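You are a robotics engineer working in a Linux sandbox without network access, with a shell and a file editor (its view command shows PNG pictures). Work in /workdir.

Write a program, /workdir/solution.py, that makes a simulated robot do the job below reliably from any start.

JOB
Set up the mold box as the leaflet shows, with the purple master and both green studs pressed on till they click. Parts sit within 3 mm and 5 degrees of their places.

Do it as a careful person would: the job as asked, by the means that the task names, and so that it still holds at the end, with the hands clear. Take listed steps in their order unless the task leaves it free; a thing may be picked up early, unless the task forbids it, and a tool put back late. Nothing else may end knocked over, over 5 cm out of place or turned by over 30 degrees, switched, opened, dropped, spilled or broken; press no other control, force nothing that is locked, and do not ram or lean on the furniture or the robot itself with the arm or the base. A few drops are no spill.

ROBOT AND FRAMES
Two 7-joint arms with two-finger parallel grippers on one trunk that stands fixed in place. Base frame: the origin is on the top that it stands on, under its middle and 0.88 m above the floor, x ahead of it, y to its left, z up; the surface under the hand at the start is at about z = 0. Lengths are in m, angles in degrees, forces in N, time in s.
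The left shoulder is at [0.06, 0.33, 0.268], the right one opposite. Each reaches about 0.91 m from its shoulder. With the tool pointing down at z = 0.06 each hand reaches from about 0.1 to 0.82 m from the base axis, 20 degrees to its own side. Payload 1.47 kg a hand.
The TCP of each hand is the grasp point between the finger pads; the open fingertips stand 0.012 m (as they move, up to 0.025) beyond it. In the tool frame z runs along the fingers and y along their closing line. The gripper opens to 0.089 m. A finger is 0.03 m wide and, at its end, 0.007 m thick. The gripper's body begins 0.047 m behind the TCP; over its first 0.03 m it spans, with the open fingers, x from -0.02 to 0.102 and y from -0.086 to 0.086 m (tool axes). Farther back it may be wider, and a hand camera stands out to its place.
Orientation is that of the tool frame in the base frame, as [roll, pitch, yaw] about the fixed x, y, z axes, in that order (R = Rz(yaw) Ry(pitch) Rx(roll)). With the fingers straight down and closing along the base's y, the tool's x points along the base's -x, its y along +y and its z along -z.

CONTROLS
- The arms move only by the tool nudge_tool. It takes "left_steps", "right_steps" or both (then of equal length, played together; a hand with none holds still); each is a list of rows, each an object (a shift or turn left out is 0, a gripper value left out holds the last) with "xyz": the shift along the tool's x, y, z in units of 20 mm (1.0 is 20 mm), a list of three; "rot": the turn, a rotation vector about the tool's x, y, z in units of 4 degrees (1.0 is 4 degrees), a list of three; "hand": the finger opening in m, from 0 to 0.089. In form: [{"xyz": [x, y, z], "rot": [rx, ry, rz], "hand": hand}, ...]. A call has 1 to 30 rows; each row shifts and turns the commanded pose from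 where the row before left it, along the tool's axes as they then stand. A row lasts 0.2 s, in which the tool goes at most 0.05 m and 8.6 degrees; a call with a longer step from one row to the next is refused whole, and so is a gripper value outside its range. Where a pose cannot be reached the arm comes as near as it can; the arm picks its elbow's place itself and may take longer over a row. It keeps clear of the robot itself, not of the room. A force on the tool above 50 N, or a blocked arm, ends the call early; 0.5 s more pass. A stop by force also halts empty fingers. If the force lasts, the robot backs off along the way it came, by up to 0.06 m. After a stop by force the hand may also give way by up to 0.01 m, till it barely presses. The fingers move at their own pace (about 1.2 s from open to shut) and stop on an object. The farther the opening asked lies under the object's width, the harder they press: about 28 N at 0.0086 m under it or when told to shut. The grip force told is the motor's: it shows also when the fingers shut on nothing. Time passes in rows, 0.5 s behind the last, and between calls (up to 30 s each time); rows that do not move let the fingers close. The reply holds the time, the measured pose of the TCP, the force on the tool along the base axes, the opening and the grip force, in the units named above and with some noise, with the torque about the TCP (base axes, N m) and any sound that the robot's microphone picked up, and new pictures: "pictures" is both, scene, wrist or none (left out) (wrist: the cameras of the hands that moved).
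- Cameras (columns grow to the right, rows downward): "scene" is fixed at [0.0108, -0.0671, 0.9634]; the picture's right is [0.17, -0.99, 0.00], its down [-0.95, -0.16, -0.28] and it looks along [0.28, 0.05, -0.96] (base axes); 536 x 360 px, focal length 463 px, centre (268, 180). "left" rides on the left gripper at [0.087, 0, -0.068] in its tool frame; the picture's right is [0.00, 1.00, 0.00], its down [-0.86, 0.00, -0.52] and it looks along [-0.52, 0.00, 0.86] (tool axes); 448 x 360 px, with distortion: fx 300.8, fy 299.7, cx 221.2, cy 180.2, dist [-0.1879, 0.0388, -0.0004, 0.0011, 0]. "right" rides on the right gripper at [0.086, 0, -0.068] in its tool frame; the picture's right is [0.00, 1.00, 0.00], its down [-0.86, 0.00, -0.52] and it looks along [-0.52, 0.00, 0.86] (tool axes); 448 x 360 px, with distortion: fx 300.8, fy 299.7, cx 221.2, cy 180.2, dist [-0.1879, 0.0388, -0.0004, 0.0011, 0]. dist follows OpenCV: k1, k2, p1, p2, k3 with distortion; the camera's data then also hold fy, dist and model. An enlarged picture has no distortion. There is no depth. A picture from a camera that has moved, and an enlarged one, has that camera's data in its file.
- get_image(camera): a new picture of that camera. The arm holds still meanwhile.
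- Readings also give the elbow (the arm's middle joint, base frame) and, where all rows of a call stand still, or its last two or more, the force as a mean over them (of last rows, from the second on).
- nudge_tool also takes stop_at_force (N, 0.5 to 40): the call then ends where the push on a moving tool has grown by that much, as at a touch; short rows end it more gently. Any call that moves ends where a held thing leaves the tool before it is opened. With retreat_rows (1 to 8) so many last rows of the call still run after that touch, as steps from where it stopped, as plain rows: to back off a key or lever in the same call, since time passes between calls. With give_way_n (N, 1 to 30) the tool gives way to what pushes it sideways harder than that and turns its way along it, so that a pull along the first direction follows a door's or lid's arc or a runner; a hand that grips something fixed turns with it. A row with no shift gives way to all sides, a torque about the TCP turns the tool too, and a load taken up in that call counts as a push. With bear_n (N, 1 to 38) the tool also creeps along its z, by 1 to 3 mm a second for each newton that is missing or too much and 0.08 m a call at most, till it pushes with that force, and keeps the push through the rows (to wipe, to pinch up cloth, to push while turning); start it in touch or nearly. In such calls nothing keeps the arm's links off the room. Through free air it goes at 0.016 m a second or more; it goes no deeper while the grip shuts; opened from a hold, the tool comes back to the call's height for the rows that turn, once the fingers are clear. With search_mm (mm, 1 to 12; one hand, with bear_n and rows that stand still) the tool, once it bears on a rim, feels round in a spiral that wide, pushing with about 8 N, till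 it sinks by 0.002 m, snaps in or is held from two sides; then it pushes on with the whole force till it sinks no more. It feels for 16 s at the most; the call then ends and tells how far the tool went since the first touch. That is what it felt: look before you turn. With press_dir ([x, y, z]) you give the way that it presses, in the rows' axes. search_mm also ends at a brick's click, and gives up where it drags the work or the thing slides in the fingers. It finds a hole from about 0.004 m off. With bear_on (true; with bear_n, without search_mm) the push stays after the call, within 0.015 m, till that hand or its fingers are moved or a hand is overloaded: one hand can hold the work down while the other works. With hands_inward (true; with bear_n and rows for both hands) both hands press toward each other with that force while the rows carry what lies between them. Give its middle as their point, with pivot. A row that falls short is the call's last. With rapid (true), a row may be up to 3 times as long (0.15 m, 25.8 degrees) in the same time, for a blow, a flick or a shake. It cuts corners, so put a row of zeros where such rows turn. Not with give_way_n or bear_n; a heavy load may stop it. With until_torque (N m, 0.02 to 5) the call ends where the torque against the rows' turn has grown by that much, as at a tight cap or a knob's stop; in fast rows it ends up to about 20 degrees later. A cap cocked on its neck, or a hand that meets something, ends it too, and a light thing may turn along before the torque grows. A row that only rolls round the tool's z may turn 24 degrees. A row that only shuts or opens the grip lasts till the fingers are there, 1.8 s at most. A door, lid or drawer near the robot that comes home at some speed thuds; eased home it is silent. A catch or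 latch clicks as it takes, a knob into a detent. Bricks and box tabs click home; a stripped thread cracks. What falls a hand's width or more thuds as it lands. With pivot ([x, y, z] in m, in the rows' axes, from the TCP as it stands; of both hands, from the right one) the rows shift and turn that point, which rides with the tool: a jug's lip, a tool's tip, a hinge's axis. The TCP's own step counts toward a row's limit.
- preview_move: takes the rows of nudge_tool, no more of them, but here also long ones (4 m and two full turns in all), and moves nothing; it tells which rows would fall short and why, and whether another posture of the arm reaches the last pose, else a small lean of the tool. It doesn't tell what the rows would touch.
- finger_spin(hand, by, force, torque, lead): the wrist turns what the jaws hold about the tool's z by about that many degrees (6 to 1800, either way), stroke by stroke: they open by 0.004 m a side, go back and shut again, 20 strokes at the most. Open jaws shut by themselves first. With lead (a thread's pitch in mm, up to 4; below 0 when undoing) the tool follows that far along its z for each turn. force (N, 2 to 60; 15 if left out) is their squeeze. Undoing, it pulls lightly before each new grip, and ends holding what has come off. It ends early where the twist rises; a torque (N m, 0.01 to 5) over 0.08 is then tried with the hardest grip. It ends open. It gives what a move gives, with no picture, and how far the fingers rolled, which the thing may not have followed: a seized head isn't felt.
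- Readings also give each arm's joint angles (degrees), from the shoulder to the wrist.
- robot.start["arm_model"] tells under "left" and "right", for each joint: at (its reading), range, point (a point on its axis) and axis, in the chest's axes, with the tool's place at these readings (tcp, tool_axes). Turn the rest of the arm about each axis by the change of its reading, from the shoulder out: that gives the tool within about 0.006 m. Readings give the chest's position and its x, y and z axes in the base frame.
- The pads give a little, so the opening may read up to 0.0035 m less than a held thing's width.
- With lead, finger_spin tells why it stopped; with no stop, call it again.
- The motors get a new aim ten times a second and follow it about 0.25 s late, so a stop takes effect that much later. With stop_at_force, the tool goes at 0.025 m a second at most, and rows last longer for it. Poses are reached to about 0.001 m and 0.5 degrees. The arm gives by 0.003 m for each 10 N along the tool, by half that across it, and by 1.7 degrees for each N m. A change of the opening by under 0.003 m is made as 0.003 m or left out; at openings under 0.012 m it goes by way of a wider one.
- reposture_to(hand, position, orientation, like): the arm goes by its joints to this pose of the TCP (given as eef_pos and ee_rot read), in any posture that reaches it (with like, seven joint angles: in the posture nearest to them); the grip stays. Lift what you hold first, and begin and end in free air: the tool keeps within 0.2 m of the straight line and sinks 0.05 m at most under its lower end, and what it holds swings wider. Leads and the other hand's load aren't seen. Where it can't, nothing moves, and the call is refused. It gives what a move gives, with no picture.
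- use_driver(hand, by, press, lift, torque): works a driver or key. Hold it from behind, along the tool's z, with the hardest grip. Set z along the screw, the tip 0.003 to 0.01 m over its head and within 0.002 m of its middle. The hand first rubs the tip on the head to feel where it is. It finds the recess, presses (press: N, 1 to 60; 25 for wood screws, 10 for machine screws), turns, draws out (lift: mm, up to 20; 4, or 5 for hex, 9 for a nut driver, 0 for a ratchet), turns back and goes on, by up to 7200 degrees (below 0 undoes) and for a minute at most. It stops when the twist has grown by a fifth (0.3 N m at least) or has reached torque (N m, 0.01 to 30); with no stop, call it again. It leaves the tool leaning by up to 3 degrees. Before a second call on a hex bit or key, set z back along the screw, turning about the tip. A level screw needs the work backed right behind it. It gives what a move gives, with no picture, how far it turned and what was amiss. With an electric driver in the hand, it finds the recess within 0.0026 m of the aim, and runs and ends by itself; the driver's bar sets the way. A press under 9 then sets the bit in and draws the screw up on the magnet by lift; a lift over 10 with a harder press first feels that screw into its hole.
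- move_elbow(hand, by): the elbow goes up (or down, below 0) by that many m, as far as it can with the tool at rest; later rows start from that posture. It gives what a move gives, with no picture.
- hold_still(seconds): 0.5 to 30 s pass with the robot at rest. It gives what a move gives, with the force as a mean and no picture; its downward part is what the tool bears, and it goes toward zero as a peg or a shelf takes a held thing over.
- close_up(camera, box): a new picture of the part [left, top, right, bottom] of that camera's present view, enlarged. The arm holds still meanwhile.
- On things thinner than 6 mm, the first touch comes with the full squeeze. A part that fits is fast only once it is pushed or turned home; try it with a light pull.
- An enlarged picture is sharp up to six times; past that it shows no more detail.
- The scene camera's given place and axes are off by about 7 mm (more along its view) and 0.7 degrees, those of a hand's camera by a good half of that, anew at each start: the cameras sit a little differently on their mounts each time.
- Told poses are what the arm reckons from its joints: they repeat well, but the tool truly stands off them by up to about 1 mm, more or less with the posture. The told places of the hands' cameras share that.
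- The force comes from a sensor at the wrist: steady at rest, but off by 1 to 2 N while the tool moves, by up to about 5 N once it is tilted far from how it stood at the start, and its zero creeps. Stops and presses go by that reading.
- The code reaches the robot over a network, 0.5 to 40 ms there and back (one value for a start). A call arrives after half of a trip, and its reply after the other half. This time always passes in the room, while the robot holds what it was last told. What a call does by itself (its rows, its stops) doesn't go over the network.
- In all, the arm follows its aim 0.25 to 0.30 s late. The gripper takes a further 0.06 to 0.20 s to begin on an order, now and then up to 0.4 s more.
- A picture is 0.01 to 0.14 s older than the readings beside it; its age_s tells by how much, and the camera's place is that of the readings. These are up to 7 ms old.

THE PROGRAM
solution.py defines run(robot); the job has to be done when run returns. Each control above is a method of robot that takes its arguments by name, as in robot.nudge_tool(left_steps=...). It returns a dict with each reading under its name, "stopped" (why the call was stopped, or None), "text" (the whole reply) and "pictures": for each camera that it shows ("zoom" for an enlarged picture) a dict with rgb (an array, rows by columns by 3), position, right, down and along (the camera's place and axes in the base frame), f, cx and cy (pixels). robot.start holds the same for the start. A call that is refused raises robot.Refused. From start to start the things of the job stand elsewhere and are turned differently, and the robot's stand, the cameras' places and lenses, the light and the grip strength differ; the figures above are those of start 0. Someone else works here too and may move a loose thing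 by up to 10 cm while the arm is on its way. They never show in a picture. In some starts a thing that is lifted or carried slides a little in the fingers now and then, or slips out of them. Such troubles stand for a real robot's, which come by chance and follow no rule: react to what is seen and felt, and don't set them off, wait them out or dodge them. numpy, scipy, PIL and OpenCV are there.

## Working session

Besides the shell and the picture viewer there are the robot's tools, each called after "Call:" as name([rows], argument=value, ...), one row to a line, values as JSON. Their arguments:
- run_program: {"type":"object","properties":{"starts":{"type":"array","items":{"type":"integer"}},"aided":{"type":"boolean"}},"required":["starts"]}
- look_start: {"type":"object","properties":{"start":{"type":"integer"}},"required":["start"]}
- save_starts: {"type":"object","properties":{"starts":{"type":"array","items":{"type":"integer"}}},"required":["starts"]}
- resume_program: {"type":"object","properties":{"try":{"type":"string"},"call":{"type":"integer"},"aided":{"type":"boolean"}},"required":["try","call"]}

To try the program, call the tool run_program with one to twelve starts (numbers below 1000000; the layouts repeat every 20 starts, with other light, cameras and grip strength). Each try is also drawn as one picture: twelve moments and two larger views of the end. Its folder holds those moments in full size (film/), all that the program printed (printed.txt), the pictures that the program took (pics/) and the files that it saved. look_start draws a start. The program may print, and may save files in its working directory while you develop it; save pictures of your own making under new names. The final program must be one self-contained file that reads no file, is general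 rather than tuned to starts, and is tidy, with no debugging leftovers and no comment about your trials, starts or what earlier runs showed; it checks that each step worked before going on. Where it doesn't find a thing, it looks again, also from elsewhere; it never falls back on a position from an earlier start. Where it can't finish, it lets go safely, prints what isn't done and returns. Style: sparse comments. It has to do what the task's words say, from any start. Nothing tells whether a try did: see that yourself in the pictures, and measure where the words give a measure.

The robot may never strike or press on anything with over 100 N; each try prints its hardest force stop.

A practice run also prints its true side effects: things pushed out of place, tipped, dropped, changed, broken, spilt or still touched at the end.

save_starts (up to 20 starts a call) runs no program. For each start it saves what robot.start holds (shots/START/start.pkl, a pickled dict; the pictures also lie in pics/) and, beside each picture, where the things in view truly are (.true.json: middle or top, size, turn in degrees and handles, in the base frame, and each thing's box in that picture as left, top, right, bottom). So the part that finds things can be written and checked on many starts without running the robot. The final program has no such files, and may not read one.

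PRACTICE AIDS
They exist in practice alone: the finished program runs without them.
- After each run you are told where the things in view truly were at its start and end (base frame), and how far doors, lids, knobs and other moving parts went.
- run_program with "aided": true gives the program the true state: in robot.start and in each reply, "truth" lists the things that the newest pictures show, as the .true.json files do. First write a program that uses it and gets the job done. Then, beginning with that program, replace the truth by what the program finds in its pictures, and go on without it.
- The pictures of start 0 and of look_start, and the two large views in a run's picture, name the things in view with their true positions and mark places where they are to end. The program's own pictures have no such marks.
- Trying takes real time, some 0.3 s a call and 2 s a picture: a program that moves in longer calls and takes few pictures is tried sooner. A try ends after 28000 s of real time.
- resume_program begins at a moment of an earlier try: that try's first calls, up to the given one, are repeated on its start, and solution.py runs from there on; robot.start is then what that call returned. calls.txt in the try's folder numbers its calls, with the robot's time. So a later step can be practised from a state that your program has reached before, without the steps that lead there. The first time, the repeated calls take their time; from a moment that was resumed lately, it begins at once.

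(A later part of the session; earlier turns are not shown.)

View /workdir/v/a.png

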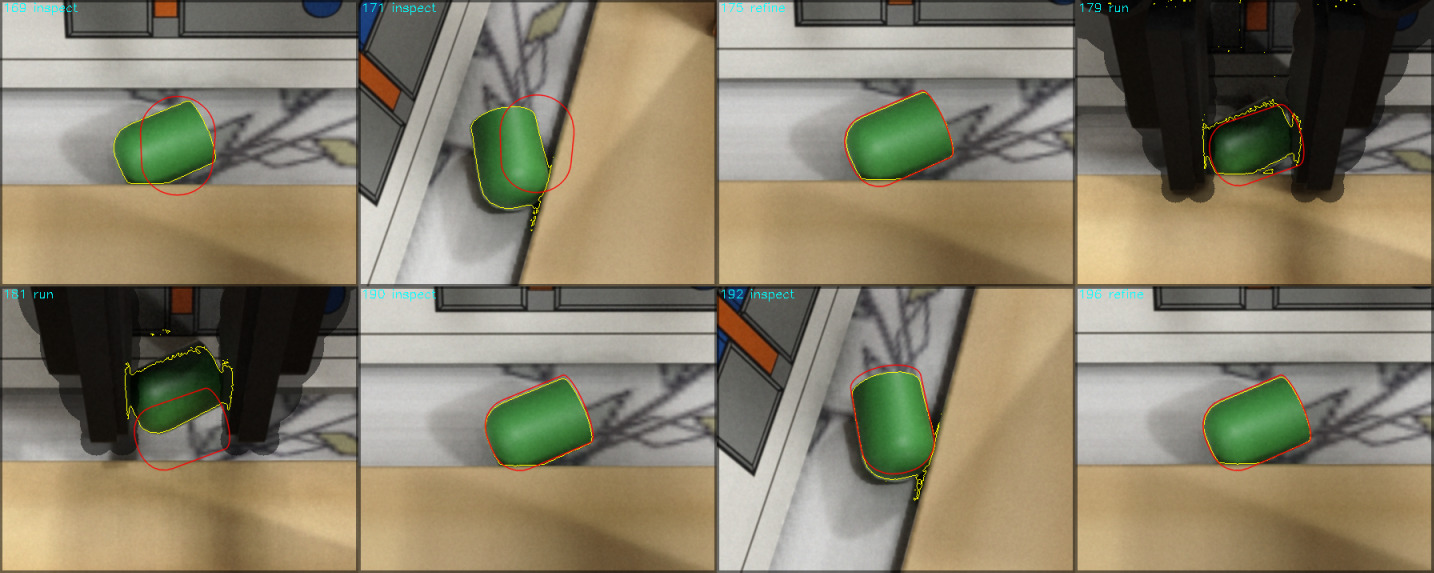

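```bash
cd /workdir/dev; ls; wc -l src/*; cat build.sh ed.py; cat src/1_geometry.py
```

```text
brief.sh
build.sh
cal1.pkl
cal1.py
carve.py
carve2.py
carve3.py
collect.py
data.py
e.py
e1.py
e2.py
e3.py
ed.py
endcheck.py
exp_common.py
fake.py
fk.py
kin0.py
lib0.py
main.py
mk.sh
mont.py
off.py
probe.py
rect.py
rj.py
sim.py
src
src_019
src_020
src_023
src_028
src_030
src_035
t1.py
t10.py
t11.py
t12.py
t13.py
t14.py
t15.py
t16.py
t17.py
t18.py
t19.py
t2.py
t20.py
t21.py
t22.py
t23.py
t24.py
t25.py
t26.py
t27.py
t3.py
t4.py
t5.py
t6.py
t7.py
t8.py
t9.py
tail.py
truth.py
vw.py
x_drop.py
x_gap.py
x_res.py
x_tmp.py
x_wrist.py
  271 src/1_geometry.py
  285 src/2_arm.py
  314 src/3_vision.py
  372 src/4_bench.py
  476 src/5_job.py
 1718 total
#!/bin/bash
cd /workdir/dev
cat src/*.py > main.py
if [ "$1" = final ]; then cp main.py ../solution.py; else cat main.py tail.py $1 > ../solution.py; fi
python3 -m pyflakes main.py 2>/dev/null; python3 -c "import ast;ast.parse(open('/workdir/solution.py').read())"; wc -l main.py
G,A,V,B,J=['/workdir/dev/src/'+x for x in ('1_geometry.py','2_arm.py','3_vision.py','4_bench.py','5_job.py')]
def sub(f,a,b):
    s=open(f).read(); assert s.count(a)==1,(f,a,s.count(a)); open(f,'w').write(s.replace(a,b))
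def between(f,a,b,new):
    s=open(f).read(); i=s.index(a); j=s.index(b,i+1) if b else len(s); open(f,'w').write(s[:i]+new+s[j:])
"""Sets up the mold box: master, both studs, blue walls, orange walls, in the leaflet's order."""
import contextlib
import copy
import itertools
import math

import cv2
import numpy as np
from scipy.optimize import least_squares
from scipy.sparse.csgraph import dijkstra
from scipy.spatial.transform import Rotation

BOARD_HALF = np.array([0.1, 0.29])
BOARD_TOP = 0.009
BASE_HALF = 0.066
BASE_HEIGHT = 0.018
GROOVE_DEPTH = 0.006
PIN_HEIGHT = 0.008
CLUTTER_TOP = 0.078
HALF = {'master': (0.019, 0.019, 0.014), 'stud': (0.007, 0.007, 0.009),
        'blue': (0.06, 0.003, 0.027), 'orange': (0.06, 0.003, 0.027)}
COUNT = {'master': 1, 'stud': 2, 'blue': 2, 'orange': 2}
WALLS = ('blue', 'orange')
NAMES = {'master': 'master', 'stud': 'stud', 'blue': 'blue wall', 'orange': 'orange wall'}
TIP_HEIGHT = {'master': 0.012, 'stud': 0.0025, 'blue': 0.03, 'orange': 0.03}
# Along and across a wall.
FEELING = 0.001 * np.array([(0, 0), (0, 2), (0, -2), (0, 0), (2.5, 0), (-2.5, 0), (0, 3.5), (0, -3.5), (0, 0), (5, 0), (-5, 0), (0, 0)])
# In the base's frame: origin in the middle of its top, x toward a blue dot.
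DOTS = np.array([[0.055, 0, 0], [0, 0.055, 0], [-0.055, 0, 0], [0, -0.055, 0]])
STUD_PINS = ((0.025, -0.025), (-0.025, 0.025))
BY_FACES = 0.02  # openings under this hold a wall by its faces
CAMERA = np.array([0.087, 0, -0.068])
SIGHT_ANGLE = 24


class Setback(Exception):
    """A step went wrong and may be tried again."""


class Unreachable(Setback):
    """No safe posture or way was found; nothing has moved."""


class Slipped(Setback):
    def __init__(self, arm, part):
        super().__init__(f'the {NAMES[part.kind]} slipped out of the fingers')
        self.arm, self.part = arm, part


class GiveUp(Exception):
    """The job cannot be finished."""


def turn(axis, degrees):
    return Rotation.from_euler(axis, degrees, degrees=True).as_matrix()


def pose(p=(0, 0, 0), R=np.eye(3)):
    T = np.eye(4)
    T[:3, :3], T[:3, 3] = R, p
    return T


def level(x, y, z, yaw=0.0):
    return pose((x, y, z), turn('z', yaw))


PLAN = ([('master', level(0, 0, HALF['master'][2]))] + [('stud', level(x, y, HALF['stud'][2])) for x, y in STUD_PINS]
        + [('blue', level(x, 0, HALF['blue'][2] - GROOVE_DEPTH, 90)) for x in (0.04, -0.04)]
        + [('orange', level(0, y, HALF['orange'][2] - GROOVE_DEPTH)) for y in (0.04, -0.04)])


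def nudged(values):
    return pose(values[:3], Rotation.from_rotvec(values[3:]).as_matrix())


def moved(T, shift):
    return pose(T[:3, 3] + shift, T[:3, :3])


def at_height(T, z):
    return pose((T[0, 3], T[1, 3], z), T[:3, :3])


def carry(T, points):
    return np.asarray(points) @ T[:3, :3].T + T[:3, 3]


def azimuth(v):
    return math.degrees(math.atan2(v[1], v[0]))


def angle_between(a, b):
    return math.degrees(math.atan2(np.linalg.norm(np.cross(a, b)), np.dot(a, b)))


def tilt_of(T):
    return angle_between(T[:3, 2], (0, 0, 1))


def wrap(degrees, period=360):
    return (degrees + period / 2) % period - period / 2


def tool_at(point, heading, tilt=0.0, offset=(0, 0, 0)):
    """Tool pose that has `offset` at `point`; the camera faces `heading` and rises with `tilt`."""
    R = turn('z', heading + 180) @ turn('y', tilt) @ np.diag([-1.0, 1.0, -1.0])
    return pose(np.asarray(point) - R @ offset, R)


def tip_reach(opening):
    return -0.0299 + math.sqrt(0.055 ** 2 - (opening / 2 - 0.009) ** 2)


def pad_hold(corners, width):
    """How far within the pads' edges the worse contact lies, for a part's corners in the tool's frame."""
    contacts = np.array([corners[y > y.max() - 0.0002].mean(0) for y in (corners[:, 1], -corners[:, 1])])
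    return min(tip_reach(width) - contacts[:, 2].max(), 0.015 - np.abs(contacts[:, 0]).max())


def finger_spheres(opening):
    tip, side, rows = tip_reach(opening), opening / 2, []
    for back, r, n in ((0.0035, 0.0035, 5), (0.011, 0.005, 4), (0.02, 0.006, 3), (0.03, 0.007, 3), (0.04, 0.009, 2)):
        rows += [(x, side + r, tip - back, r) for x in np.linspace(r - 0.015, 0.015 - r, n)]
    rows += [(x, side + y, tip - 0.001, 0.001) for x in (-0.014, 0.014) for y in (0.001, 0.006)]
    for x in (-0.007, 0.007):
        rows += [(x, side + 0.013, tip - 0.048, 0.012), (x, side + 0.024, tip - 0.061, 0.013),
                 (x, 0.6 * side + 0.035, -0.065, 0.016)]
    return np.vstack([rows, np.multiply(rows, [1, -1, 1, 1])])


BODY_SPHERES = np.array([[0, 0.022, -0.077, 0.031], [0, -0.022, -0.077, 0.031], [0, 0, -0.115, 0.048],
                         [-0.035, 0, -0.1, 0.028], [0.088, 0, -0.075, 0.028], [0.055, 0, -0.1, 0.025]])


def solid(T, half, rounding=0.0):
    return T, np.array(half, float), rounding


def block(frame, x, y, z):
    low, high = np.transpose([x, y, z])
    return solid(frame @ pose((low + high) / 2), (high - low) / 2)


def post(x, y, top, radius):
    return solid(pose((x, y, top / 2)), (radius, radius, top / 2), radius)


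def distance(solids, points):
    """Signed distance from each point to the nearest of some boxes with rounded upright edges."""
    if not solids:
        return np.ones(points.shape[:-1])
    frames, half, rounding = (np.array(column) for column in zip(*solids))
    axes = frames[:, :3, :3]
    local = (points.reshape(-1, 3) @ np.hstack(axes)).reshape(-1, len(solids), 3)
    q = np.abs(local - np.einsum('sj,sjk->sk', frames[:, :3, 3], axes)) - half
    x, y, z = q[..., 0] + rounding, q[..., 1] + rounding, q[..., 2]
    side = np.hypot(np.maximum(x, 0), np.maximum(y, 0)) + np.minimum(np.maximum(x, y), 0) - rounding
    d = np.hypot(np.maximum(side, 0), np.maximum(z, 0)) + np.minimum(np.maximum(side, z), 0)
    return d.min(1).reshape(points.shape[:-1])


def sphere_gap(solids, spheres, T=np.eye(4)):
    return np.min(distance(solids, carry(T, spheres[:, :3])) - spheres[:, 3])


STAND = [post(0, 0, 1.2, 0.03), post(0, 0, 0.07, 0.057), block(pose(), (0, 0.062), (-0.022, 0.022), (0, 0.125)),
         block(pose(), (-0.1, 0.1), (-0.13, 0.13), (0.78, 1.2)), post(0.06, 0.33, 0.25, 0.066), post(0.06, -0.33, 0.25, 0.066)]


def room_solids(board):
    """Keep-out zones for the leaflet, the machines and the walls round the board."""
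    here = pose((board[0, 3], board[1, 3], 0))
    leaflet = here @ pose((0.121, -0.07, 0), turn('y', 29))
    return [block(leaflet, (0, 0.2), (-0.235, 0.235), (0, 0.32)),
            solid(here @ pose((0.183, 0.22, 0)), (0.073, 0.077, 0.072), 0.045),
            solid(here @ pose((0.183, 0.22, 0)), (0.046, 0.05, 0.096), 0.035),
            block(here, (0.04, 0.27), (-0.58, -0.297), (0, 0.103)),
            block(here, (0.005, 0.1), (-0.5, -0.36), (0, 0.04)),
            block(here, (0.0, 0.3), (0.35, 0.6), (0, 0.05)),
            block(here, (0.03, 0.3), (0.38, 0.6), (0, 0.395)),
            block(here, (0.225, 1), (-2, 2), (0.42, 2)),
            block(here, (-1, 1), (0.522, 1), (-1, 2)), block(here, (0.385, 1), (-2, 2), (-1, 2))]


def outline_points(kind):
    """Points whose convex hull is the part, about its middle, with z toward its top."""
    x, y, z = HALF[kind]
    if kind in WALLS:
        bevel = 0.002
        return np.array([(i * a, j * y, h) for i in (-1, 1) for j in (-1, 1) for a, h in ((x, -z), (x, z - bevel), (x - bevel, z))])
    edge = 0.005
    arc = np.linspace(0, np.pi / 2, 7)
    rings = [(x, -z)] + list(zip(x - edge + edge * np.cos(arc), z - edge + edge * np.sin(arc)))
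    around = np.linspace(0, 2 * np.pi, 40, endpoint=False)
    return np.array([(r * math.cos(a), r * math.sin(a), h) for r, h in rings for a in around])


OUTLINES = {kind: outline_points(kind) for kind in HALF}


class Part:
    def __init__(self, kind, T):
        self.kind, self.T, self.seat, self.drift = kind, T, None, 0.0
        self.failed_grasps, self.tries = [], 0

    @property
    def p(self):
        return self.T[:3, 3]

    @property
    def bottom(self):
        return carry(self.T, OUTLINES[self.kind])[:, 2].min()

    @property
    def upright(self):
        return tilt_of(self.T) < (15 if self.kind in WALLS else 8)

    @property
    def astray(self):
        """Whether a wall is neither in its seat nor standing on the board."""
        return self.kind in WALLS and self.seat is None and not (self.upright and self.bottom < BOARD_TOP + 0.006)

    def sit(self, base, seat, drift=0.0):
        """Counts the part as in its seat, off by `drift` along its groove."""
        self.T, self.seat, self.drift = base @ seat @ pose((drift, 0, 0)), seat, drift

    def solid(self):
        return solid(self.T, HALF[self.kind], 0 if self.kind in WALLS else HALF[self.kind][0])

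    def spheres(self, T):
        if self.kind in WALLS:
            return np.array([(*carry(T, (x, 0, z)), 0.009) for x in np.linspace(-0.053, 0.053, 6) for z in (-0.02, 0.02)])
        return np.array([(*T[:3, 3], 1.15 * max(HALF[self.kind]))])


def footing(part):
    """How far the part is from resting on the table, the board, the base or what is seated on that."""
    top = BOARD_TOP + BASE_HEIGHT
    higher = np.array([0, 1, 2]) * HALF['blue'][2] - GROOVE_DEPTH if part.kind in WALLS else []
    return min(np.r_[0, BOARD_TOP, top + np.r_[0, 2 * HALF['master'][2], higher]] - part.bottom, key=abs)


def squared(R, axis, wanted):
    """R after the least turn that brings `axis` onto `wanted`."""
    return Rotation.align_vectors([wanted], [axis])[0].as_matrix() @ R


def settled(part):
    """A measured pose, with the tilt and height that the part's support leaves it."""
    R = part.T[:3, :3]
    for axis in R.T[1:] if part.kind in WALLS else R.T[2:]:
        if abs(axis[2]) > 0.988:
            R = squared(R, axis, (0, 0, axis[2]))
        elif abs(axis[2]) < 0.15 and part.kind not in WALLS:
            R = squared(R, axis, axis * (1, 1, 0))
    miss = footing(Part(part.kind, pose(part.p, R)))
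    return pose(part.p + (0, 0, miss if abs(miss) < 0.003 else 0), R)


def between_pads(kind, T, opening):
    """A part's pose in the tool's frame once the pads have centred and squared it."""
    R = T[:3, :3]
    axis = R[:, 1] if kind in WALLS and opening < BY_FACES else R[:, 2]
    if kind not in WALLS:
        R = squared(R, axis, axis * ((0, 1, 0) if abs(axis[1]) > 0.7 else (1, 0, 1)))
    elif opening < BY_FACES or abs(axis[1]) > 0.99:
        R = squared(R, axis, axis * (0, 1, 0))
    return pose(T[:3, 3] * (1, 0, 1), R)
```

```bash
cd /workdir/dev; cat src/2_arm.py
```

```text
def spin(axis, angles):
    K = np.cross(np.eye(3), axis)
    return np.eye(3) + np.sin(angles)[:, None, None] * K + (1 - np.cos(angles))[:, None, None] * (K @ K)


class Chain:
    """Kinematics of one arm, for many postures at once."""
    PLAIN = np.radians([[-110, -96, -120, 20, -136, -2, -180], [150, 90, 120, 182, 136, 165, 180]])

    def __init__(self, model, chest):
        self.at = np.radians(model['at'])
        low, high = np.radians(model['range']).T
        self.low, self.high = np.maximum(low, self.PLAIN[0]), np.minimum(high, self.PLAIN[1])
        self.points = carry(chest, model['point'])
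        self.axes = np.array(model['axis']) @ chest[:3, :3].T
        self.axes /= np.linalg.norm(self.axes, axis=1, keepdims=True)
        self.tool = chest @ pose(model['tcp'], Rotation.from_matrix(np.transpose(model['tool_axes'])).as_matrix())

    def forward(self, q):
        R, t = np.eye(3)[None], np.zeros((len(q), 3))
        points, axes = np.empty((2, len(q), 7, 3))
        for i in range(7):
            points[:, i], axes[:, i] = R @ self.points[i] + t, R @ self.axes[i]
            R = R @ spin(self.axes[i], q[:, i] - self.at[i])
            t = points[:, i] - R @ self.points[i]
        T = np.tile(np.eye(4), (len(q), 1, 1))
        T[:, :3, :3], T[:, :3, 3] = R, t
        return points, axes, T @ self.tool

    def solve(self, q, goal, rounds):
        """Postures near q that reach the goals, and how freely the tool can move there (below 0: not reached)."""
        for _ in range(rounds):
            points, axes, T = self.forward(q)
            twist = Rotation.from_matrix(goal[:, :3, :3] @ T[:, :3, :3].transpose(0, 2, 1)).as_rotvec()
            error = np.hstack([goal[:, :3, 3] - T[:, :3, 3], 0.2 * twist])
            J = np.concatenate([np.cross(axes, T[:, None, :3, 3] - points), 0.2 * axes], 2)
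            gram = J.transpose(0, 2, 1) @ J
            step = (J @ np.linalg.solve(gram + 1e-4 * np.eye(6), error[..., None]))[..., 0]
            q = q + step / np.maximum(1, np.abs(step).max(1, keepdims=True) / 0.5)
        ease = np.sqrt(np.abs(np.linalg.eigvalsh(gram)[:, 0]))
        return q, np.where(np.linalg.norm(error, axis=1) < 5e-4, ease, -1)

    def margin(self, q):
        return np.degrees(np.minimum(q - self.low, self.high - q).min(1))

    def spheres(self, q, tool_spheres):
        """Centres and radii of spheres that cover the arm: five at the shoulder, thirteen to the wrist, then the hand's."""
        P, A, T = self.forward(q)
        shoulder, elbow, wrist = P[:, 1], P[:, 3], P[:, 4]
        along = A[:, 4] * np.sign(np.sum(A[:, 4] * (wrist - elbow), 1, keepdims=True))
        links = [(shoulder + d * A[:, 1], 0.062) for d in (-0.04, 0.04)]
        links += [(shoulder + t * (P[:, 2] - shoulder), 0.062) for t in (0, 0.33, 0.66, 1)]
        for side in (-1, 1):
            links += [(elbow + side * 0.05 * A[:, 3], 0.068), (wrist - 0.27 * along + side * 0.05 * A[:, 3], 0.062)]
            links += [(wrist - 0.08 * along + side * 0.045 * A[:, 5], 0.044), (wrist + side * 0.04 * A[:, 5], 0.052)]
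        links += [(wrist - d * along, 0.052) for d in (0.25, 0.2, 0.15, 0)]
        links += [(T[:, :3, 3] - d * T[:, :3, 2], 0.05) for d in (0.16, 0.2, 0.245)]
        tool = tool_spheres[:, :3] @ T[:, :3, :3].transpose(0, 2, 1) + T[:, None, :3, 3]
        centres = np.concatenate([np.stack([c for c, _ in links], 1), tool], 1)
        return centres, np.r_[[r for _, r in links], tool_spheres[:, 3]]


class Link:
    """The line to the robot; keeps the newest readings and counts the parts heard to click home."""

    def __init__(self, robot):
        self.robot, self.readings, self.clicks = robot, robot.start, 0

    def call(self, name, **arguments):
        try:
            reply = getattr(self.robot, name)(**arguments)
        except self.robot.Refused as refusal:
            raise Unreachable(f'{name} was refused: {refusal}') from None
        if 'left_eef_pos' in reply:
            self.readings = reply
        heard = str(reply.get('heard'))
        self.clicks += heard.count('snap') - heard.count('pop')
        return reply


class Arm:
    SEEDS = np.radians([[-30, -50, -60, 70, -120, 10, -170], [110, 50, 60, 165, 120, 110, 170]])
    EFFORT = np.array([1.1, 1.4, 1.1, 1.1, 0.8, 0.8, 0.25])
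    REST = np.radians([0, -40, 0, 80, 0, 100, -150])

    def __init__(self, link, side):
        start = link.readings
        chest = pose(start['chest position'], Rotation.from_matrix(np.transpose(start['chest axes'])).as_matrix())
        self.link, self.side, self.chain = link, side, Chain(start['arm_model'][side], chest)
        self.aim = self.pose
        self.mount, self.gains, self.calibrated = pose(), None, False
        self.held, self.in_hand = None, None
        self.other = None
        self.random = np.random.default_rng(1)

    def reading(self, name):
        return self.link.readings[f'{self.side}_{name}']

    @property
    def pose(self):
        return pose(self.reading('eef_pos'), turn('xyz', self.reading('ee_rot')))

    @property
    def joints(self):
        return np.radians(self.reading('joint angles'))

    @property
    def opening(self):
        return self.reading('grip_width')

    def command(self, name, **arguments):
        reply = self.link.call(name, **arguments)
        if self.held and ('left the tool' in (reply['stopped'] or '') or self.opening < 0.002):
            part, self.held, self.aim = self.held, None, self.pose
            raise Slipped(self, part)
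        return reply

    def nudge(self, rows, **options):
        return self.command('nudge_tool', **{f'{self.side}_steps': rows}, **options)

    def tool_spheres(self, opening=None):
        rows = [BODY_SPHERES, finger_spheres(self.opening if opening is None else opening)]
        if self.held:
            sag = 0.012 if self.held.kind in WALLS else 0
            rows.append(self.held.spheres(moved(self.in_hand, (0, 0, sag))))
        return np.vstack(rows)

    def clearance(self, q, solids, tool_spheres, other_q):
        centres, radii = self.chain.spheres(q, tool_spheres)
        others, other_radii = self.other.chain.spheres(other_q[None], self.other.tool_spheres()[::3])
        room = distance(solids, centres[:, 4:]) - radii[4:]
        across = np.linalg.norm(centres[:, :, None] - others[0], axis=-1) - radii[:, None] - other_radii - 0.01
        own = np.linalg.norm(centres[:, 18:, None] - centres[:, None, :5], axis=-1) - radii[18:, None] - radii[:5]
        return np.minimum.reduce([room.min(1), across.min((1, 2)), own.min((1, 2))])

    def postures(self, paths, solids, other_q, tries=14):
        """For each path of tool poses, the best posture to begin it in and that posture's merit."""
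        goals = np.repeat(np.array(paths), tries, 0)
        seeds = self.random.uniform(*self.SEEDS, (len(goals), 7))
        seeds[::tries] = self.joints
        first, _ = self.chain.solve(seeds, goals[:, 0], 25)
        middle = (self.chain.low + self.chain.high) / 2
        q = first = (first - middle + np.pi) % (2 * np.pi) - np.pi + middle
        gap, margin, ease = np.full((3, len(q)), [[0.035], [25.0], [0.06]])
        for i in range(goals.shape[1]):
            q, freedom = self.chain.solve(q, goals[:, i], 6)
            gap = np.minimum(gap, self.clearance(q, solids, BODY_SPHERES, other_q))
            margin, ease = np.minimum(margin, self.chain.margin(q)), np.minimum(ease, freedom)
        merit = gap / 0.035 + margin / 50 + ease / 0.12 - 0.15 * np.linalg.norm((first - self.joints) * self.EFFORT, axis=1)
        merit -= 0.5 * np.maximum(0, np.abs(first[:, 2]) - 1.2) + 0.5 * np.maximum(0, np.abs(first[:, 0] - 0.7) - 1.3)
        merit = np.where((gap > 0.003) & (margin > 4) & (ease > 0.015), merit, -np.inf).reshape(len(paths), tries)
        best = merit.argmax(1) + tries * np.arange(len(paths))
        return first[best], merit.max(1)

    def route(self, goal, solids):
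        """Postures to pass through, from a lazily checked random road map."""
        start, tool_spheres = self.joints, self.tool_spheres()

        def gap(q):
            return self.clearance(q, solids, tool_spheres, self.other.joints)

        need = min(0.015, gap(np.array([start, goal])).min() - 0.003)
        between = np.linspace(start, goal, 5).repeat(4, 0)
        higher = self.chain.forward(between)[2]
        higher[:, 2, 3] = np.maximum(higher[:, 2, 3], higher[[0, -1], 2, 3].min()) + np.tile([0.012, 0.03, 0.07, 0.14], 5)
        raised = self.chain.solve(between, higher, 8)[0]
        for count, spread in ((0, 0), (60, 0.25), (120, 0.5), (200, 0.9)):
            nodes = start + self.random.random((count, 1)) * (goal - start) + self.random.normal(0, spread, (count, 7))
            nodes = np.vstack([raised, nodes])
            nodes = np.vstack([start, goal, nodes[(self.chain.margin(nodes) > 6) & (gap(nodes) > need + 0.004)]])
            cost = np.linalg.norm((nodes[:, None] - nodes) * self.EFFORT, axis=-1) + 0.15
            checked = set()
            for _ in range(150):
                before = dijkstra(cost, indices=1, return_predecessors=True)[1]
                if before[0] < 0:
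                    break
                way = [0]
                while way[-1] != 1:
                    way.append(before[way[-1]])
                for a, b in zip(way, way[1:]):
                    steps = 3 + int(np.abs(nodes[a] - nodes[b]).max() / 0.06)
                    if (a, b) not in checked and gap(np.linspace(nodes[a], nodes[b], steps)).min() < need:
                        cost[a, b] = cost[b, a] = np.inf
                        break
                    checked.add((a, b))
                else:
                    return nodes[way]
        raise Unreachable(f'no free way for the {self.side} arm')

    def travel(self, goal, solids, T=None):
        way = self.route(goal, solids)
        # A move by the joints shakes a stud that is not held by its sides.
        shaky = self.held is not None and self.held.kind == 'stud' and self.opening > 2 * HALF['stud'][0] + 0.001
        stops = []
        for a, b in zip(way, way[1:]):
            legs = 1 + int((3 if shaky else 1) * np.max(np.abs(b - a) / np.radians([45, 35, 45, 45, 70, 60, 130])))
            stops += list(np.linspace(a, b, legs + 1)[1:])
        poses = self.chain.forward(np.array(stops))[2]
        if T is not None:
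            poses[-1] = T
        for q, target in zip(stops, poses):
            if shaky:
                self.slide(target, 0.02)
                if np.abs(self.joints - q).max() < 0.35 and np.abs(self.pose - target).max() < 0.02:
                    continue
            angles = Rotation.from_matrix(target[:3, :3]).as_euler('xyz', degrees=True)
            reply = self.command('reposture_to', hand=self.side, position=target[:3, 3].tolist(),
                                 orientation=angles.tolist(), like=np.degrees(q).tolist())
            self.aim = self.pose if reply['stopped'] else target
            if reply['stopped'] or np.abs(self.joints - q).max() > 0.6:
                raise Setback(f"the {self.side} arm did not get there: {reply['stopped']}")

    def preview(self, path):
        """Asks the robot whether it could follow some straight moves from here."""
        shifts = np.diff([T[:3, 3] for T in (self.aim, *path)], axis=0) @ self.aim[:3, :3]
        rows = [{'xyz': (shift / 0.04).tolist()} for shift in shifts.repeat(2, 0)]
        if rows and 'fall short' in self.link.call('preview_move', **{f'{self.side}_steps': rows})['text']:
            raise Unreachable(f'the {self.side} hand would fall short')

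    def slide(self, T, step=0.03, stop=None):
        """Straight move. With `stop` it ends at a touch of that force, and tells whether it did."""
        while True:
            start = self.aim
            shift = T[:3, 3] - start[:3, 3]
            twist = Rotation.from_matrix(start[:3, :3].T @ T[:3, :3]).as_rotvec()
            count = max(1, math.ceil(np.linalg.norm(shift) / step), math.ceil(np.linalg.norm(twist) / 0.12))
            rows, aim = [], start
            for _ in range(min(count, 30)):
                local = aim[:3, :3].T @ shift / count
                rows.append({'xyz': (local / 0.02).tolist(), 'rot': (np.degrees(twist) / count / 4).tolist()})
                aim = aim @ nudged(np.r_[local, twist / count])
            reply = self.nudge(rows, stop_at_force=stop) if stop else self.nudge(rows)
            self.aim = aim
            if reply['stopped']:
                if not stop or 'force' not in reply['stopped']:
                    self.aim = self.pose
                    raise Setback(f"the {self.side} hand was stopped: {reply['stopped']}")
                done = (self.pose[:3, 3] - start[:3, 3]) @ shift / max(shift @ shift, 1e-9)
                self.aim = moved(aim, start[:3, 3] + done * shift - aim[:3, 3])
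                return True
            if count <= 30:
                return False

    def go(self, T, step=0.03, stop=None):
        """Straight move that has to arrive."""
        touched = self.slide(T, step, stop)
        miss = T[:3, 3] - self.pose[:3, 3]
        if not touched and 0.0015 < np.linalg.norm(miss) < 0.015:
            self.aim = moved(self.aim, -miss)
            touched = self.slide(T, step, stop)
        if touched or np.linalg.norm(T[:3, 3] - self.pose[:3, 3]) > 0.004:
            raise Setback(f'the {self.side} hand ' + ('met something on its way' if touched else 'fell short'))

    def rise(self, z, step=0.03):
        if self.aim[2, 3] < z:
            self.slide(at_height(self.aim, z), step)

    def grip(self, opening):
        self.nudge([{'hand': opening}])

    def feel_for_hole(self):
        down = -self.aim[2, :3]
        self.nudge([{'xyz': [0, 0, 0]}] * 3, bear_n=8, search_mm=5, press_dir=down.tolist())
        self.aim = pose(self.pose[:3, 3], self.aim[:3, :3])

    def look(self, point=None, radius=None):
        """A picture of the hand's camera; with a point, enlarged round it."""
        if point is None:
            picture = self.link.call('get_image', camera=self.side)['pictures'][self.side]
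        else:
            lens = self.link.robot.start['pictures'][self.side]
            height, width = lens['rgb'].shape[:2]
            eye = self.pose @ pose(CAMERA, turn('y', -31.2) @ turn('z', 90)) @ self.mount
            local = carry(np.linalg.inv(eye), point)
            u, v = Lens(lens).pixels(local[None])[0]
            half_v = np.clip(lens['f'] * radius / local[2], height / 12, height / 2)
            half_u = half_v * width / height
            u, v = np.clip(u, half_u, width - half_u), np.clip(v, half_v, height - half_v)
            box = [int(round(x)) for x in (u - half_u, v - half_v, u + half_u, v + half_v)]
            picture = self.link.call('close_up', camera=self.side, box=box)['pictures']['zoom']
        if self.gains is None:
            self.gains = white_balance(picture['rgb'])
        return View(picture, self)
```

```bash
cd /workdir/dev; cat src/3_vision.py
```

```text
def white_balance(rgb):
    """Channel gains that make the table cloth grey."""
    pixels = cv2.blur(rgb, (3, 3)).reshape(-1, 3) + 1.0
    gains = np.ones(3)
    for limit in (0.3, 0.15, 0.1):
        shown = pixels * gains
        top = shown.max(1)
        pale = (1 - shown.min(1) / top < limit) & (top > np.median(top)) & (pixels.max(1) < 250)
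        if pale.sum() > 500:
            white = np.median(pixels[pale] / pixels[pale].mean(1, keepdims=True), 0)
            gains = 1 / white
    return gains


def colour_mask(rgb, kind):
    r, g, b = np.moveaxis(np.log(rgb + 4), -1, 0)
    red, blue = r - g, b - g
    if kind == 'master':
        return (red + 0.55 * blue > 0.22) & (blue > 0.25 * red - 0.14) & (red > 0.12)
    if kind == 'stud':
        return (red + 0.5 * blue < -0.27) & (blue < 0.25 * red) & (red < -0.08)
    if kind == 'blue':
        return (blue - 0.2 * red > 0.28) & (red < 0.02)
    if kind == 'orange':
        sheen = (rgb[..., 0] > 180) & (rgb[..., 0] - rgb[..., 1] > 46) & (blue < 0)
        shade = (rgb[..., 0] > 95) & (red > 0.49) & (red < 0.68) & (blue < -0.25)
        glare = (rgb[..., 0] > 150) & (red > 0.14) & (blue < -0.03) & (blue > -1.15 * red)
        return sheen | glare | shade | (blue + 0.7 * np.maximum(red - 0.5, 0) < -0.64) & (red > 0.33)
    return (red > 0.1) & (red < 0.5) & (blue < -0.15) & (blue > -0.7)


class Lens:
    def __init__(self, picture):
        f = picture['f']
        self.K = np.array([[f, 0, picture['cx'] - 0.5], [0, picture.get('fy', f), picture['cy'] - 0.5], [0, 0, 1]])
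        self.dist = np.array(picture.get('dist', np.zeros(5)), float)

    def pixels(self, local):
        k1, k2, p1, p2, k3 = self.dist
        x, y = np.moveaxis(local[..., :2] / np.maximum(local[..., 2:], 1e-3), -1, 0)
        rr = x * x + y * y
        radial = 1 + rr * (k1 + rr * (k2 + rr * k3))
        bent = np.stack([x * radial + 2 * p1 * x * y + p2 * (rr + 2 * x * x),
                         y * radial + 2 * p2 * x * y + p1 * (rr + 2 * y * y)], -1)
        return bent * self.K[[0, 1], [0, 1]] + self.K[:2, 2]

    def rays(self, pixels):
        enough = (cv2.TERM_CRITERIA_COUNT, 20, 0)
        flat = cv2.undistortPointsIter(np.reshape(pixels, (-1, 1, 2)).astype(float), self.K, self.dist, None, None, enough)
        return np.c_[flat[:, 0], np.ones(len(flat))]


class View:
    """A hand camera's picture with its place in the room."""

    def __init__(self, picture, arm):
        self.arm, self.lens, self.tool = arm, Lens(picture), arm.pose
        self.rgb = cv2.GaussianBlur((picture['rgb'] * arm.gains).astype(np.float32), (0, 0), 0.7)
        self.rgb *= 200 / np.percentile(self.rgb.max(-1), 90)
        axes = np.transpose([picture['right'], picture['down'], picture['along']])
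        self.told = pose(picture['position'], Rotation.from_matrix(axes).as_matrix())
        free = np.zeros(self.rgb.shape[:2], np.uint8)
        free[3:-3, 3:-3] = 1
        spheres = finger_spheres(arm.opening)
        local = carry(np.linalg.inv(self.T) @ self.tool, spheres[:, :3])
        for (u, v), size in zip(self.lens.pixels(local), self.lens.K[0, 0] * (spheres[:, 3] + 0.002) / local[:, 2]):
            cv2.circle(free, (int(np.clip(u, -9e3, 9e3)), int(np.clip(v, -9e3, 9e3))), int(size), 0, -1)
        self.free = free > 0

    @property
    def T(self):
        return self.told @ self.arm.mount

    @property
    def eye(self):
        return self.T[:3, 3]

    def pixels(self, points):
        return self.lens.pixels(carry(np.linalg.inv(self.T), points))

    def on_plane(self, pixels, z):
        rays = self.lens.rays(pixels) @ self.T[:3, :3].T
        return self.eye + rays * ((z - self.eye[2]) / np.minimum(rays[:, 2], -1e-3))[:, None]

    def lacks(self, part, others):
        """Whether the part's place is in plain sight and shows nothing of its colour."""
        corners = self.pixels(carry(part.T, OUTLINES[part.kind]))
        left, top = np.maximum(corners.min(0) - 4, 0).astype(int)
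        right, bottom = np.maximum(corners.max(0) + 5, 0).astype(int)
        window = np.s_[top:bottom, left:right]
        free = self.free[window]
        if not free.size or free.mean() < 0.97 or sight_gap(self.eye, part.p[None], others)[0] < 0.003:
            return False
        return colour_mask(self.rgb[window], part.kind).mean() < 0.03

    def cover(self, parts, scale):
        """The pixels that some parts, enlarged about their middles, take up."""
        cover = np.zeros(self.free.shape, np.uint8)
        for part in parts:
            corners = self.pixels(carry(part.T, scale * OUTLINES[part.kind]))
            if np.abs(corners).max() < 3000:
                cv2.fillConvexPoly(cover, cv2.convexHull(corners.astype(np.int32)), 1)
        return cover

    def share_on(self, outline, parts, scale):
        """The share of an outline that lies on some parts."""
        u, v = outline.astype(int).T
        return np.mean(cv2.dilate(self.cover(parts, scale), np.ones((11, 11)))[v, u] > 0)

    def without(self, parts):
        """This view with some parts greyed out, so that they cannot merge with another of their colour."""
        view, cover = copy.copy(self), self.cover(parts, 1.45 if parts and parts[0].kind == 'stud' else 1.12)
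        view.rgb = np.where(cover[..., None], np.float32(128), self.rgb)
        view.free = self.free & (cv2.dilate(cover, np.ones((7, 7))) == 0)
        return view

    def hole_shade(self, part):
        """How bright the middle of a round part's upper end is, against the ring about it."""
        up = part.T[:3, 2] * np.sign(part.T[2, 2])
        circle = np.array([(math.cos(a), math.sin(a), 0) for a in np.arange(0, 6.2, 0.26)])
        middle, ring = (self.pixels(part.p + HALF[part.kind][2] * up + r * circle).astype(np.float32)[None]
                        for r in (0.0015, HALF[part.kind][0] * 0.3 + 0.0033))
        grey = self.rgb.max(-1)
        return np.median(cv2.remap(grey, middle, None, cv2.INTER_LINEAR)) / np.median(cv2.remap(grey, ring, None, cv2.INTER_LINEAR) + 1)

    def colour_share(self, kind, points):
        where = self.pixels(points).astype(np.float32)[None]
        return colour_mask(cv2.remap(self.rgb, where, None, cv2.INTER_LINEAR), kind).mean()

    def shows_inverted(self, part):
        """Above 0 where the hole or the slots are seen at the other end than the part's pose has them."""
        if part.kind not in WALLS:
            return (0.72 - self.hole_shade(part)) * np.sign(part.T[2, 2])
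        slots = np.array([(x, 0, z) for x in (-0.04, 0.04) for z in np.linspace(0.008, 0.022, 8)])
        upper, lower = (self.colour_share(part.kind, carry(part.T, slots * side)) for side in (1, -1))
        return upper - lower if part.kind == 'blue' else lower - upper

    def from_above(self, centre, half, cell):
        """The picture laid onto the level plane through `centre`; rows run along x."""
        x, y = (centre[i] + np.arange(-half[i], half[i], cell) for i in (0, 1))
        grid = np.stack(np.broadcast_arrays(x[:, None], y[None], centre[2]), -1)
        where = np.clip(self.pixels(grid), -10, 9e3).astype(np.float32)
        seen = cv2.remap(self.free.astype(np.uint8), where, None, cv2.INTER_NEAREST) > 0
        return cv2.remap(self.rgb, where, None, cv2.INTER_LINEAR), seen, grid

    def blobs(self, kind, z, grain=3):
        """Patches of a part's colour as (place at height z, area in square metres, outline in pixels)."""
        speck = cv2.getStructuringElement(cv2.MORPH_ELLIPSE, (grain, grain))
        mask = cv2.morphologyEx(colour_mask(self.rgb, kind).astype(np.uint8), cv2.MORPH_OPEN, speck)
        found = []
        for contour in cv2.findContours(mask, cv2.RETR_EXTERNAL, cv2.CHAIN_APPROX_NONE)[0]:
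            moments = cv2.moments(cv2.convexHull(contour))
            if moments['m00'] > 12:
                place = self.on_plane([moments['m10'] / moments['m00'], moments['m01'] / moments['m00']], z)[0]
                scale = carry(np.linalg.inv(self.T), place)[2] / self.lens.K[0, 0]
                found.append((place, moments['m00'] * scale ** 2, contour[:, 0]))
        return found

    def tangents(self, outline, place, others):
        """Planes (normal, offset, spread) through the camera that touch an outline where nothing hides it."""
        rays = self.lens.rays(outline)
        angles = np.radians(np.arange(3, 360, 7.5))
        ways = np.c_[np.cos(angles), np.sin(angles)]
        reach = ways @ rays[:, :2].T
        touch = reach.argmax(1)
        normals = np.c_[ways, -reach.max(1)] @ self.T[:3, :3].T
        normals /= np.linalg.norm(normals, axis=1, keepdims=True)
        u, v = np.round(outline[touch]).astype(int).T
        sights = rays[touch] @ self.T[:3, :3].T
        ends = self.eye + sights * (sights @ (place - self.eye) / np.sum(sights ** 2, 1))[:, None]
        usable = self.free[v, u] & (sight_gap(self.eye, ends, others) > 0.0015)
        pixel = np.linalg.norm(ends - self.eye, axis=1) / self.lens.K[0, 0]
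        return np.c_[normals, normals @ self.eye + 0.9 * pixel, np.maximum(0.0004, pixel)][usable]


def sight_gap(eye, points, solids):
    """How near the lines of sight to some points pass the solids."""
    back = eye - points
    back /= np.linalg.norm(back, axis=1, keepdims=True)
    samples = points[:, None] + np.arange(0.006, 0.11, 0.003)[:, None] * back[:, None]
    return distance(solids, samples).min(1)


def fit_outline(kind, planes, place, slack):
    """Fits a pose place(x) to tangent planes; `slack` is the spread allowed for each x. Gives the pose and its misfit."""
    slack = np.array(slack)
    start = place(0 * slack)
    if kind in WALLS and len(slack) == 3 and tilt_of(start) < 15:
        # A standing wall's foot is hidden or tinted by what it stands in.
        corners = carry(start, OUTLINES[kind])
        planes = planes[corners[(planes[:, :3] @ corners.T).argmax(1), 2] > start[2, 3]]
        if len(planes) < 6:
            return start, np.inf

    def misses(x):
        T = place(x * slack)
        return ((planes[:, :3] @ carry(T, OUTLINES[kind]).T).max(1) - planes[:, 3]) / planes[:, 4]

    x = np.zeros(len(slack))
    for loss in ('soft_l1', 'cauchy'):
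        x = least_squares(lambda x: np.r_[misses(x), x], x, loss=loss, max_nfev=40).x
    return place(x * slack), float(np.mean(np.log1p(misses(x) ** 2)))


def fit_free(kind, planes, centre, starts):
    """Best free pose of a part, from several starting orientations."""
    slack = (0.03, 0.03, 0.015, 60, 60, 30)[:6 if kind in WALLS else 5]
    fits = [fit_outline(kind, planes, lambda x, R=R: pose(centre + x[:3], R @ turn('xyz'[:len(x) - 3], x[3:])), slack)
            for R in starts]
    return min(fits, key=lambda fit: fit[1] + 80 * min(0.004, abs(footing(Part(kind, fit[0])))))


def long_axis(view, outline, z):
    """The direction and the length of an outline that is laid onto a level plane."""
    ground = view.on_plane(outline, z)[:, :2]
    axis = np.linalg.svd(ground - ground.mean(0), full_matrices=False)[2][0]
    return azimuth(axis), np.ptp(ground @ axis)


def crossing_point(eyes, places):
    """The point nearest to the lines of sight from some eyes through some places."""
    across = [np.eye(3) - np.outer(ray, ray) / (ray @ ray) for ray in np.subtract(places, eyes)]
    return np.linalg.solve(sum(across), sum(A @ eye for A, eye in zip(across, eyes)))


def fit_board(views, otherwise=None):
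    """Pose of the rectangle that covers the most wood."""
    cell, centre, half = 0.001, (0.27, 0.03, BOARD_TOP), (0.3, 0.55)
    layers = [view.from_above(centre, half, cell) for view in views]
    wood = sum(np.where(colour_mask(rgb, 'wood'), 1.0, -0.3) * seen for rgb, seen, _ in layers).astype(np.float32)
    middle, best = (half[1] / cell, half[0] / cell), (0, None)
    for yaw in np.arange(-20, 20.1, 0.5):
        M = cv2.getRotationMatrix2D(middle, -yaw, 1)
        cover = cv2.blur(cv2.warpAffine(wood, M, wood.shape[::-1]), tuple(2 * round(h / cell) + 1 for h in BOARD_HALF[::-1]))
        row, column = np.unravel_index(cover.argmax(), cover.shape)
        if cover[row, column] > best[0]:
            x, y = turn('z', yaw)[:2, :2] @ [row * cell - half[0], column * cell - half[1]] + centre[:2]
            best = cover[row, column], level(x, y, 0, yaw)
    return best[1] if best[0] > 0.25 else otherwise


def find_dots(view, centre, half):
    """The base's coloured dots near a point, as (0 for blue or 1 for orange, place, pixel)."""
    cell = 0.0005
    rgb, seen, grid = view.from_above(centre, (half, half), cell)
    blueness = (rgb[..., 2] - rgb[..., 0]) / (rgb.max(-1) + 10)
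    radius = np.hypot(*np.mgrid[-18:19, -18:19]) * cell
    disc, ring = radius < 0.0038, (radius > 0.0068) & (radius < 0.009)

    def mean(image, kernel):
        return cv2.filter2D(image, -1, (kernel / kernel.sum()).astype(np.float32))

    around = mean(blueness, ring)
    unrest = np.sqrt(np.maximum(mean(blueness ** 2, ring) - around ** 2, 0))
    plain = (np.abs(around) < 0.22) & (cv2.erode(seen.astype(np.uint8), (radius < 0.0065).astype(np.uint8)) > 0)
    dots = []
    for colour, sign in enumerate((1, -1)):
        contrast = sign * (mean(blueness, disc) - around)
        score = np.where(plain, contrast - 1.5 * unrest, 0)
        for row, column in np.argwhere((score > 0.08) & (score == cv2.dilate(score, np.ones((21, 21))))):
            if min(row, column, len(score) - 1 - row, len(score) - 1 - column) < 18:
                continue
            window = np.s_[row - 18:row + 19, column - 18:column + 19]
            share = sign * (blueness[window] - around[row, column]) / contrast[row, column]
            weight = np.clip(2 * share - 0.5, 0, 1) * (radius < 0.0072)
            r, g, b = rgb[window][disc].mean(0)
            if 0.72 < weight.sum() * cell ** 2 / (np.pi * 0.005 ** 2) < 1.4 and min(r, b) * 0.95 < g < max(r, b):
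                place = np.average(grid[window].reshape(-1, 3), 0, weight.ravel())
                dots.append((colour, place, view.pixels(place)))
    return dots


def match_dots(dots, prior):
    """The base pose that explains the most dots, and {dot index: pixel}. One or two only count near the prior."""
    def matches(T, within):
        return {k: pixel for k, spot in enumerate(carry(T, DOTS)) for colour, place, pixel in dots
                if colour == k % 2 and np.linalg.norm(place - spot) < within}

    best = (1.0, prior, None if prior is None else matches(prior, 0.005))
    for (i, a), (j, b) in itertools.permutations(itertools.product(range(4), dots), 2):
        seen, known = b[1] - a[1], DOTS[j] - DOTS[i]
        if i >= j or (i % 2, j % 2) != (a[0], b[0]) or abs(np.linalg.norm(seen) / np.linalg.norm(known) - 1) > 0.12:
            continue
        R = turn('z', azimuth(seen) - azimuth(known))
        T = pose((a[1] + b[1] - R @ (DOTS[i] + DOTS[j])) / 2, R)
        matched = matches(T, 0.008)
        score = len(matched) - (1.5 if prior is None else min(1.5, np.linalg.norm(T[:2, 3] - prior[:2, 3]) / 0.012))
        if prior is not None and abs(wrap(azimuth(R[:, 0]) - azimuth(prior[:3, 0]))) > 90:
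            continue
        if score > best[0]:
            best = score, T, matched
    return best[1:]


def fit_base(sightings, guess, mount=None):
    """Base pose from dots seen in some views; with a mount, the camera's true seat on the hand is fitted too."""
    slack = np.r_[0.05, 0.05, 0.002 if mount is None else 0.0003, 30, 0.003, 0.003, 0.007, [0.008] * 3]

    def unpack(x):
        x = x * slack[:len(x)]
        return guess @ level(*x[:4]), None if mount is None else nudged(x[4:])

    def misses(x):
        base, seat = unpack(x)
        errors = []
        for view, matched in sightings:
            eye = view.T if seat is None else view.told @ seat
            local = carry(np.linalg.inv(eye) @ base, DOTS[list(matched)])
            off = view.lens.pixels(local) - list(matched.values())
            errors.append((off * local[:, 2:] / view.lens.K[0, 0]).ravel())
        return np.concatenate(errors)

    x = least_squares(lambda x: np.r_[np.arcsinh(misses(x) / 0.0003), x], np.zeros(4 if mount is None else 10)).x
    return *unpack(x), np.sqrt(np.mean(misses(x) ** 2))
```

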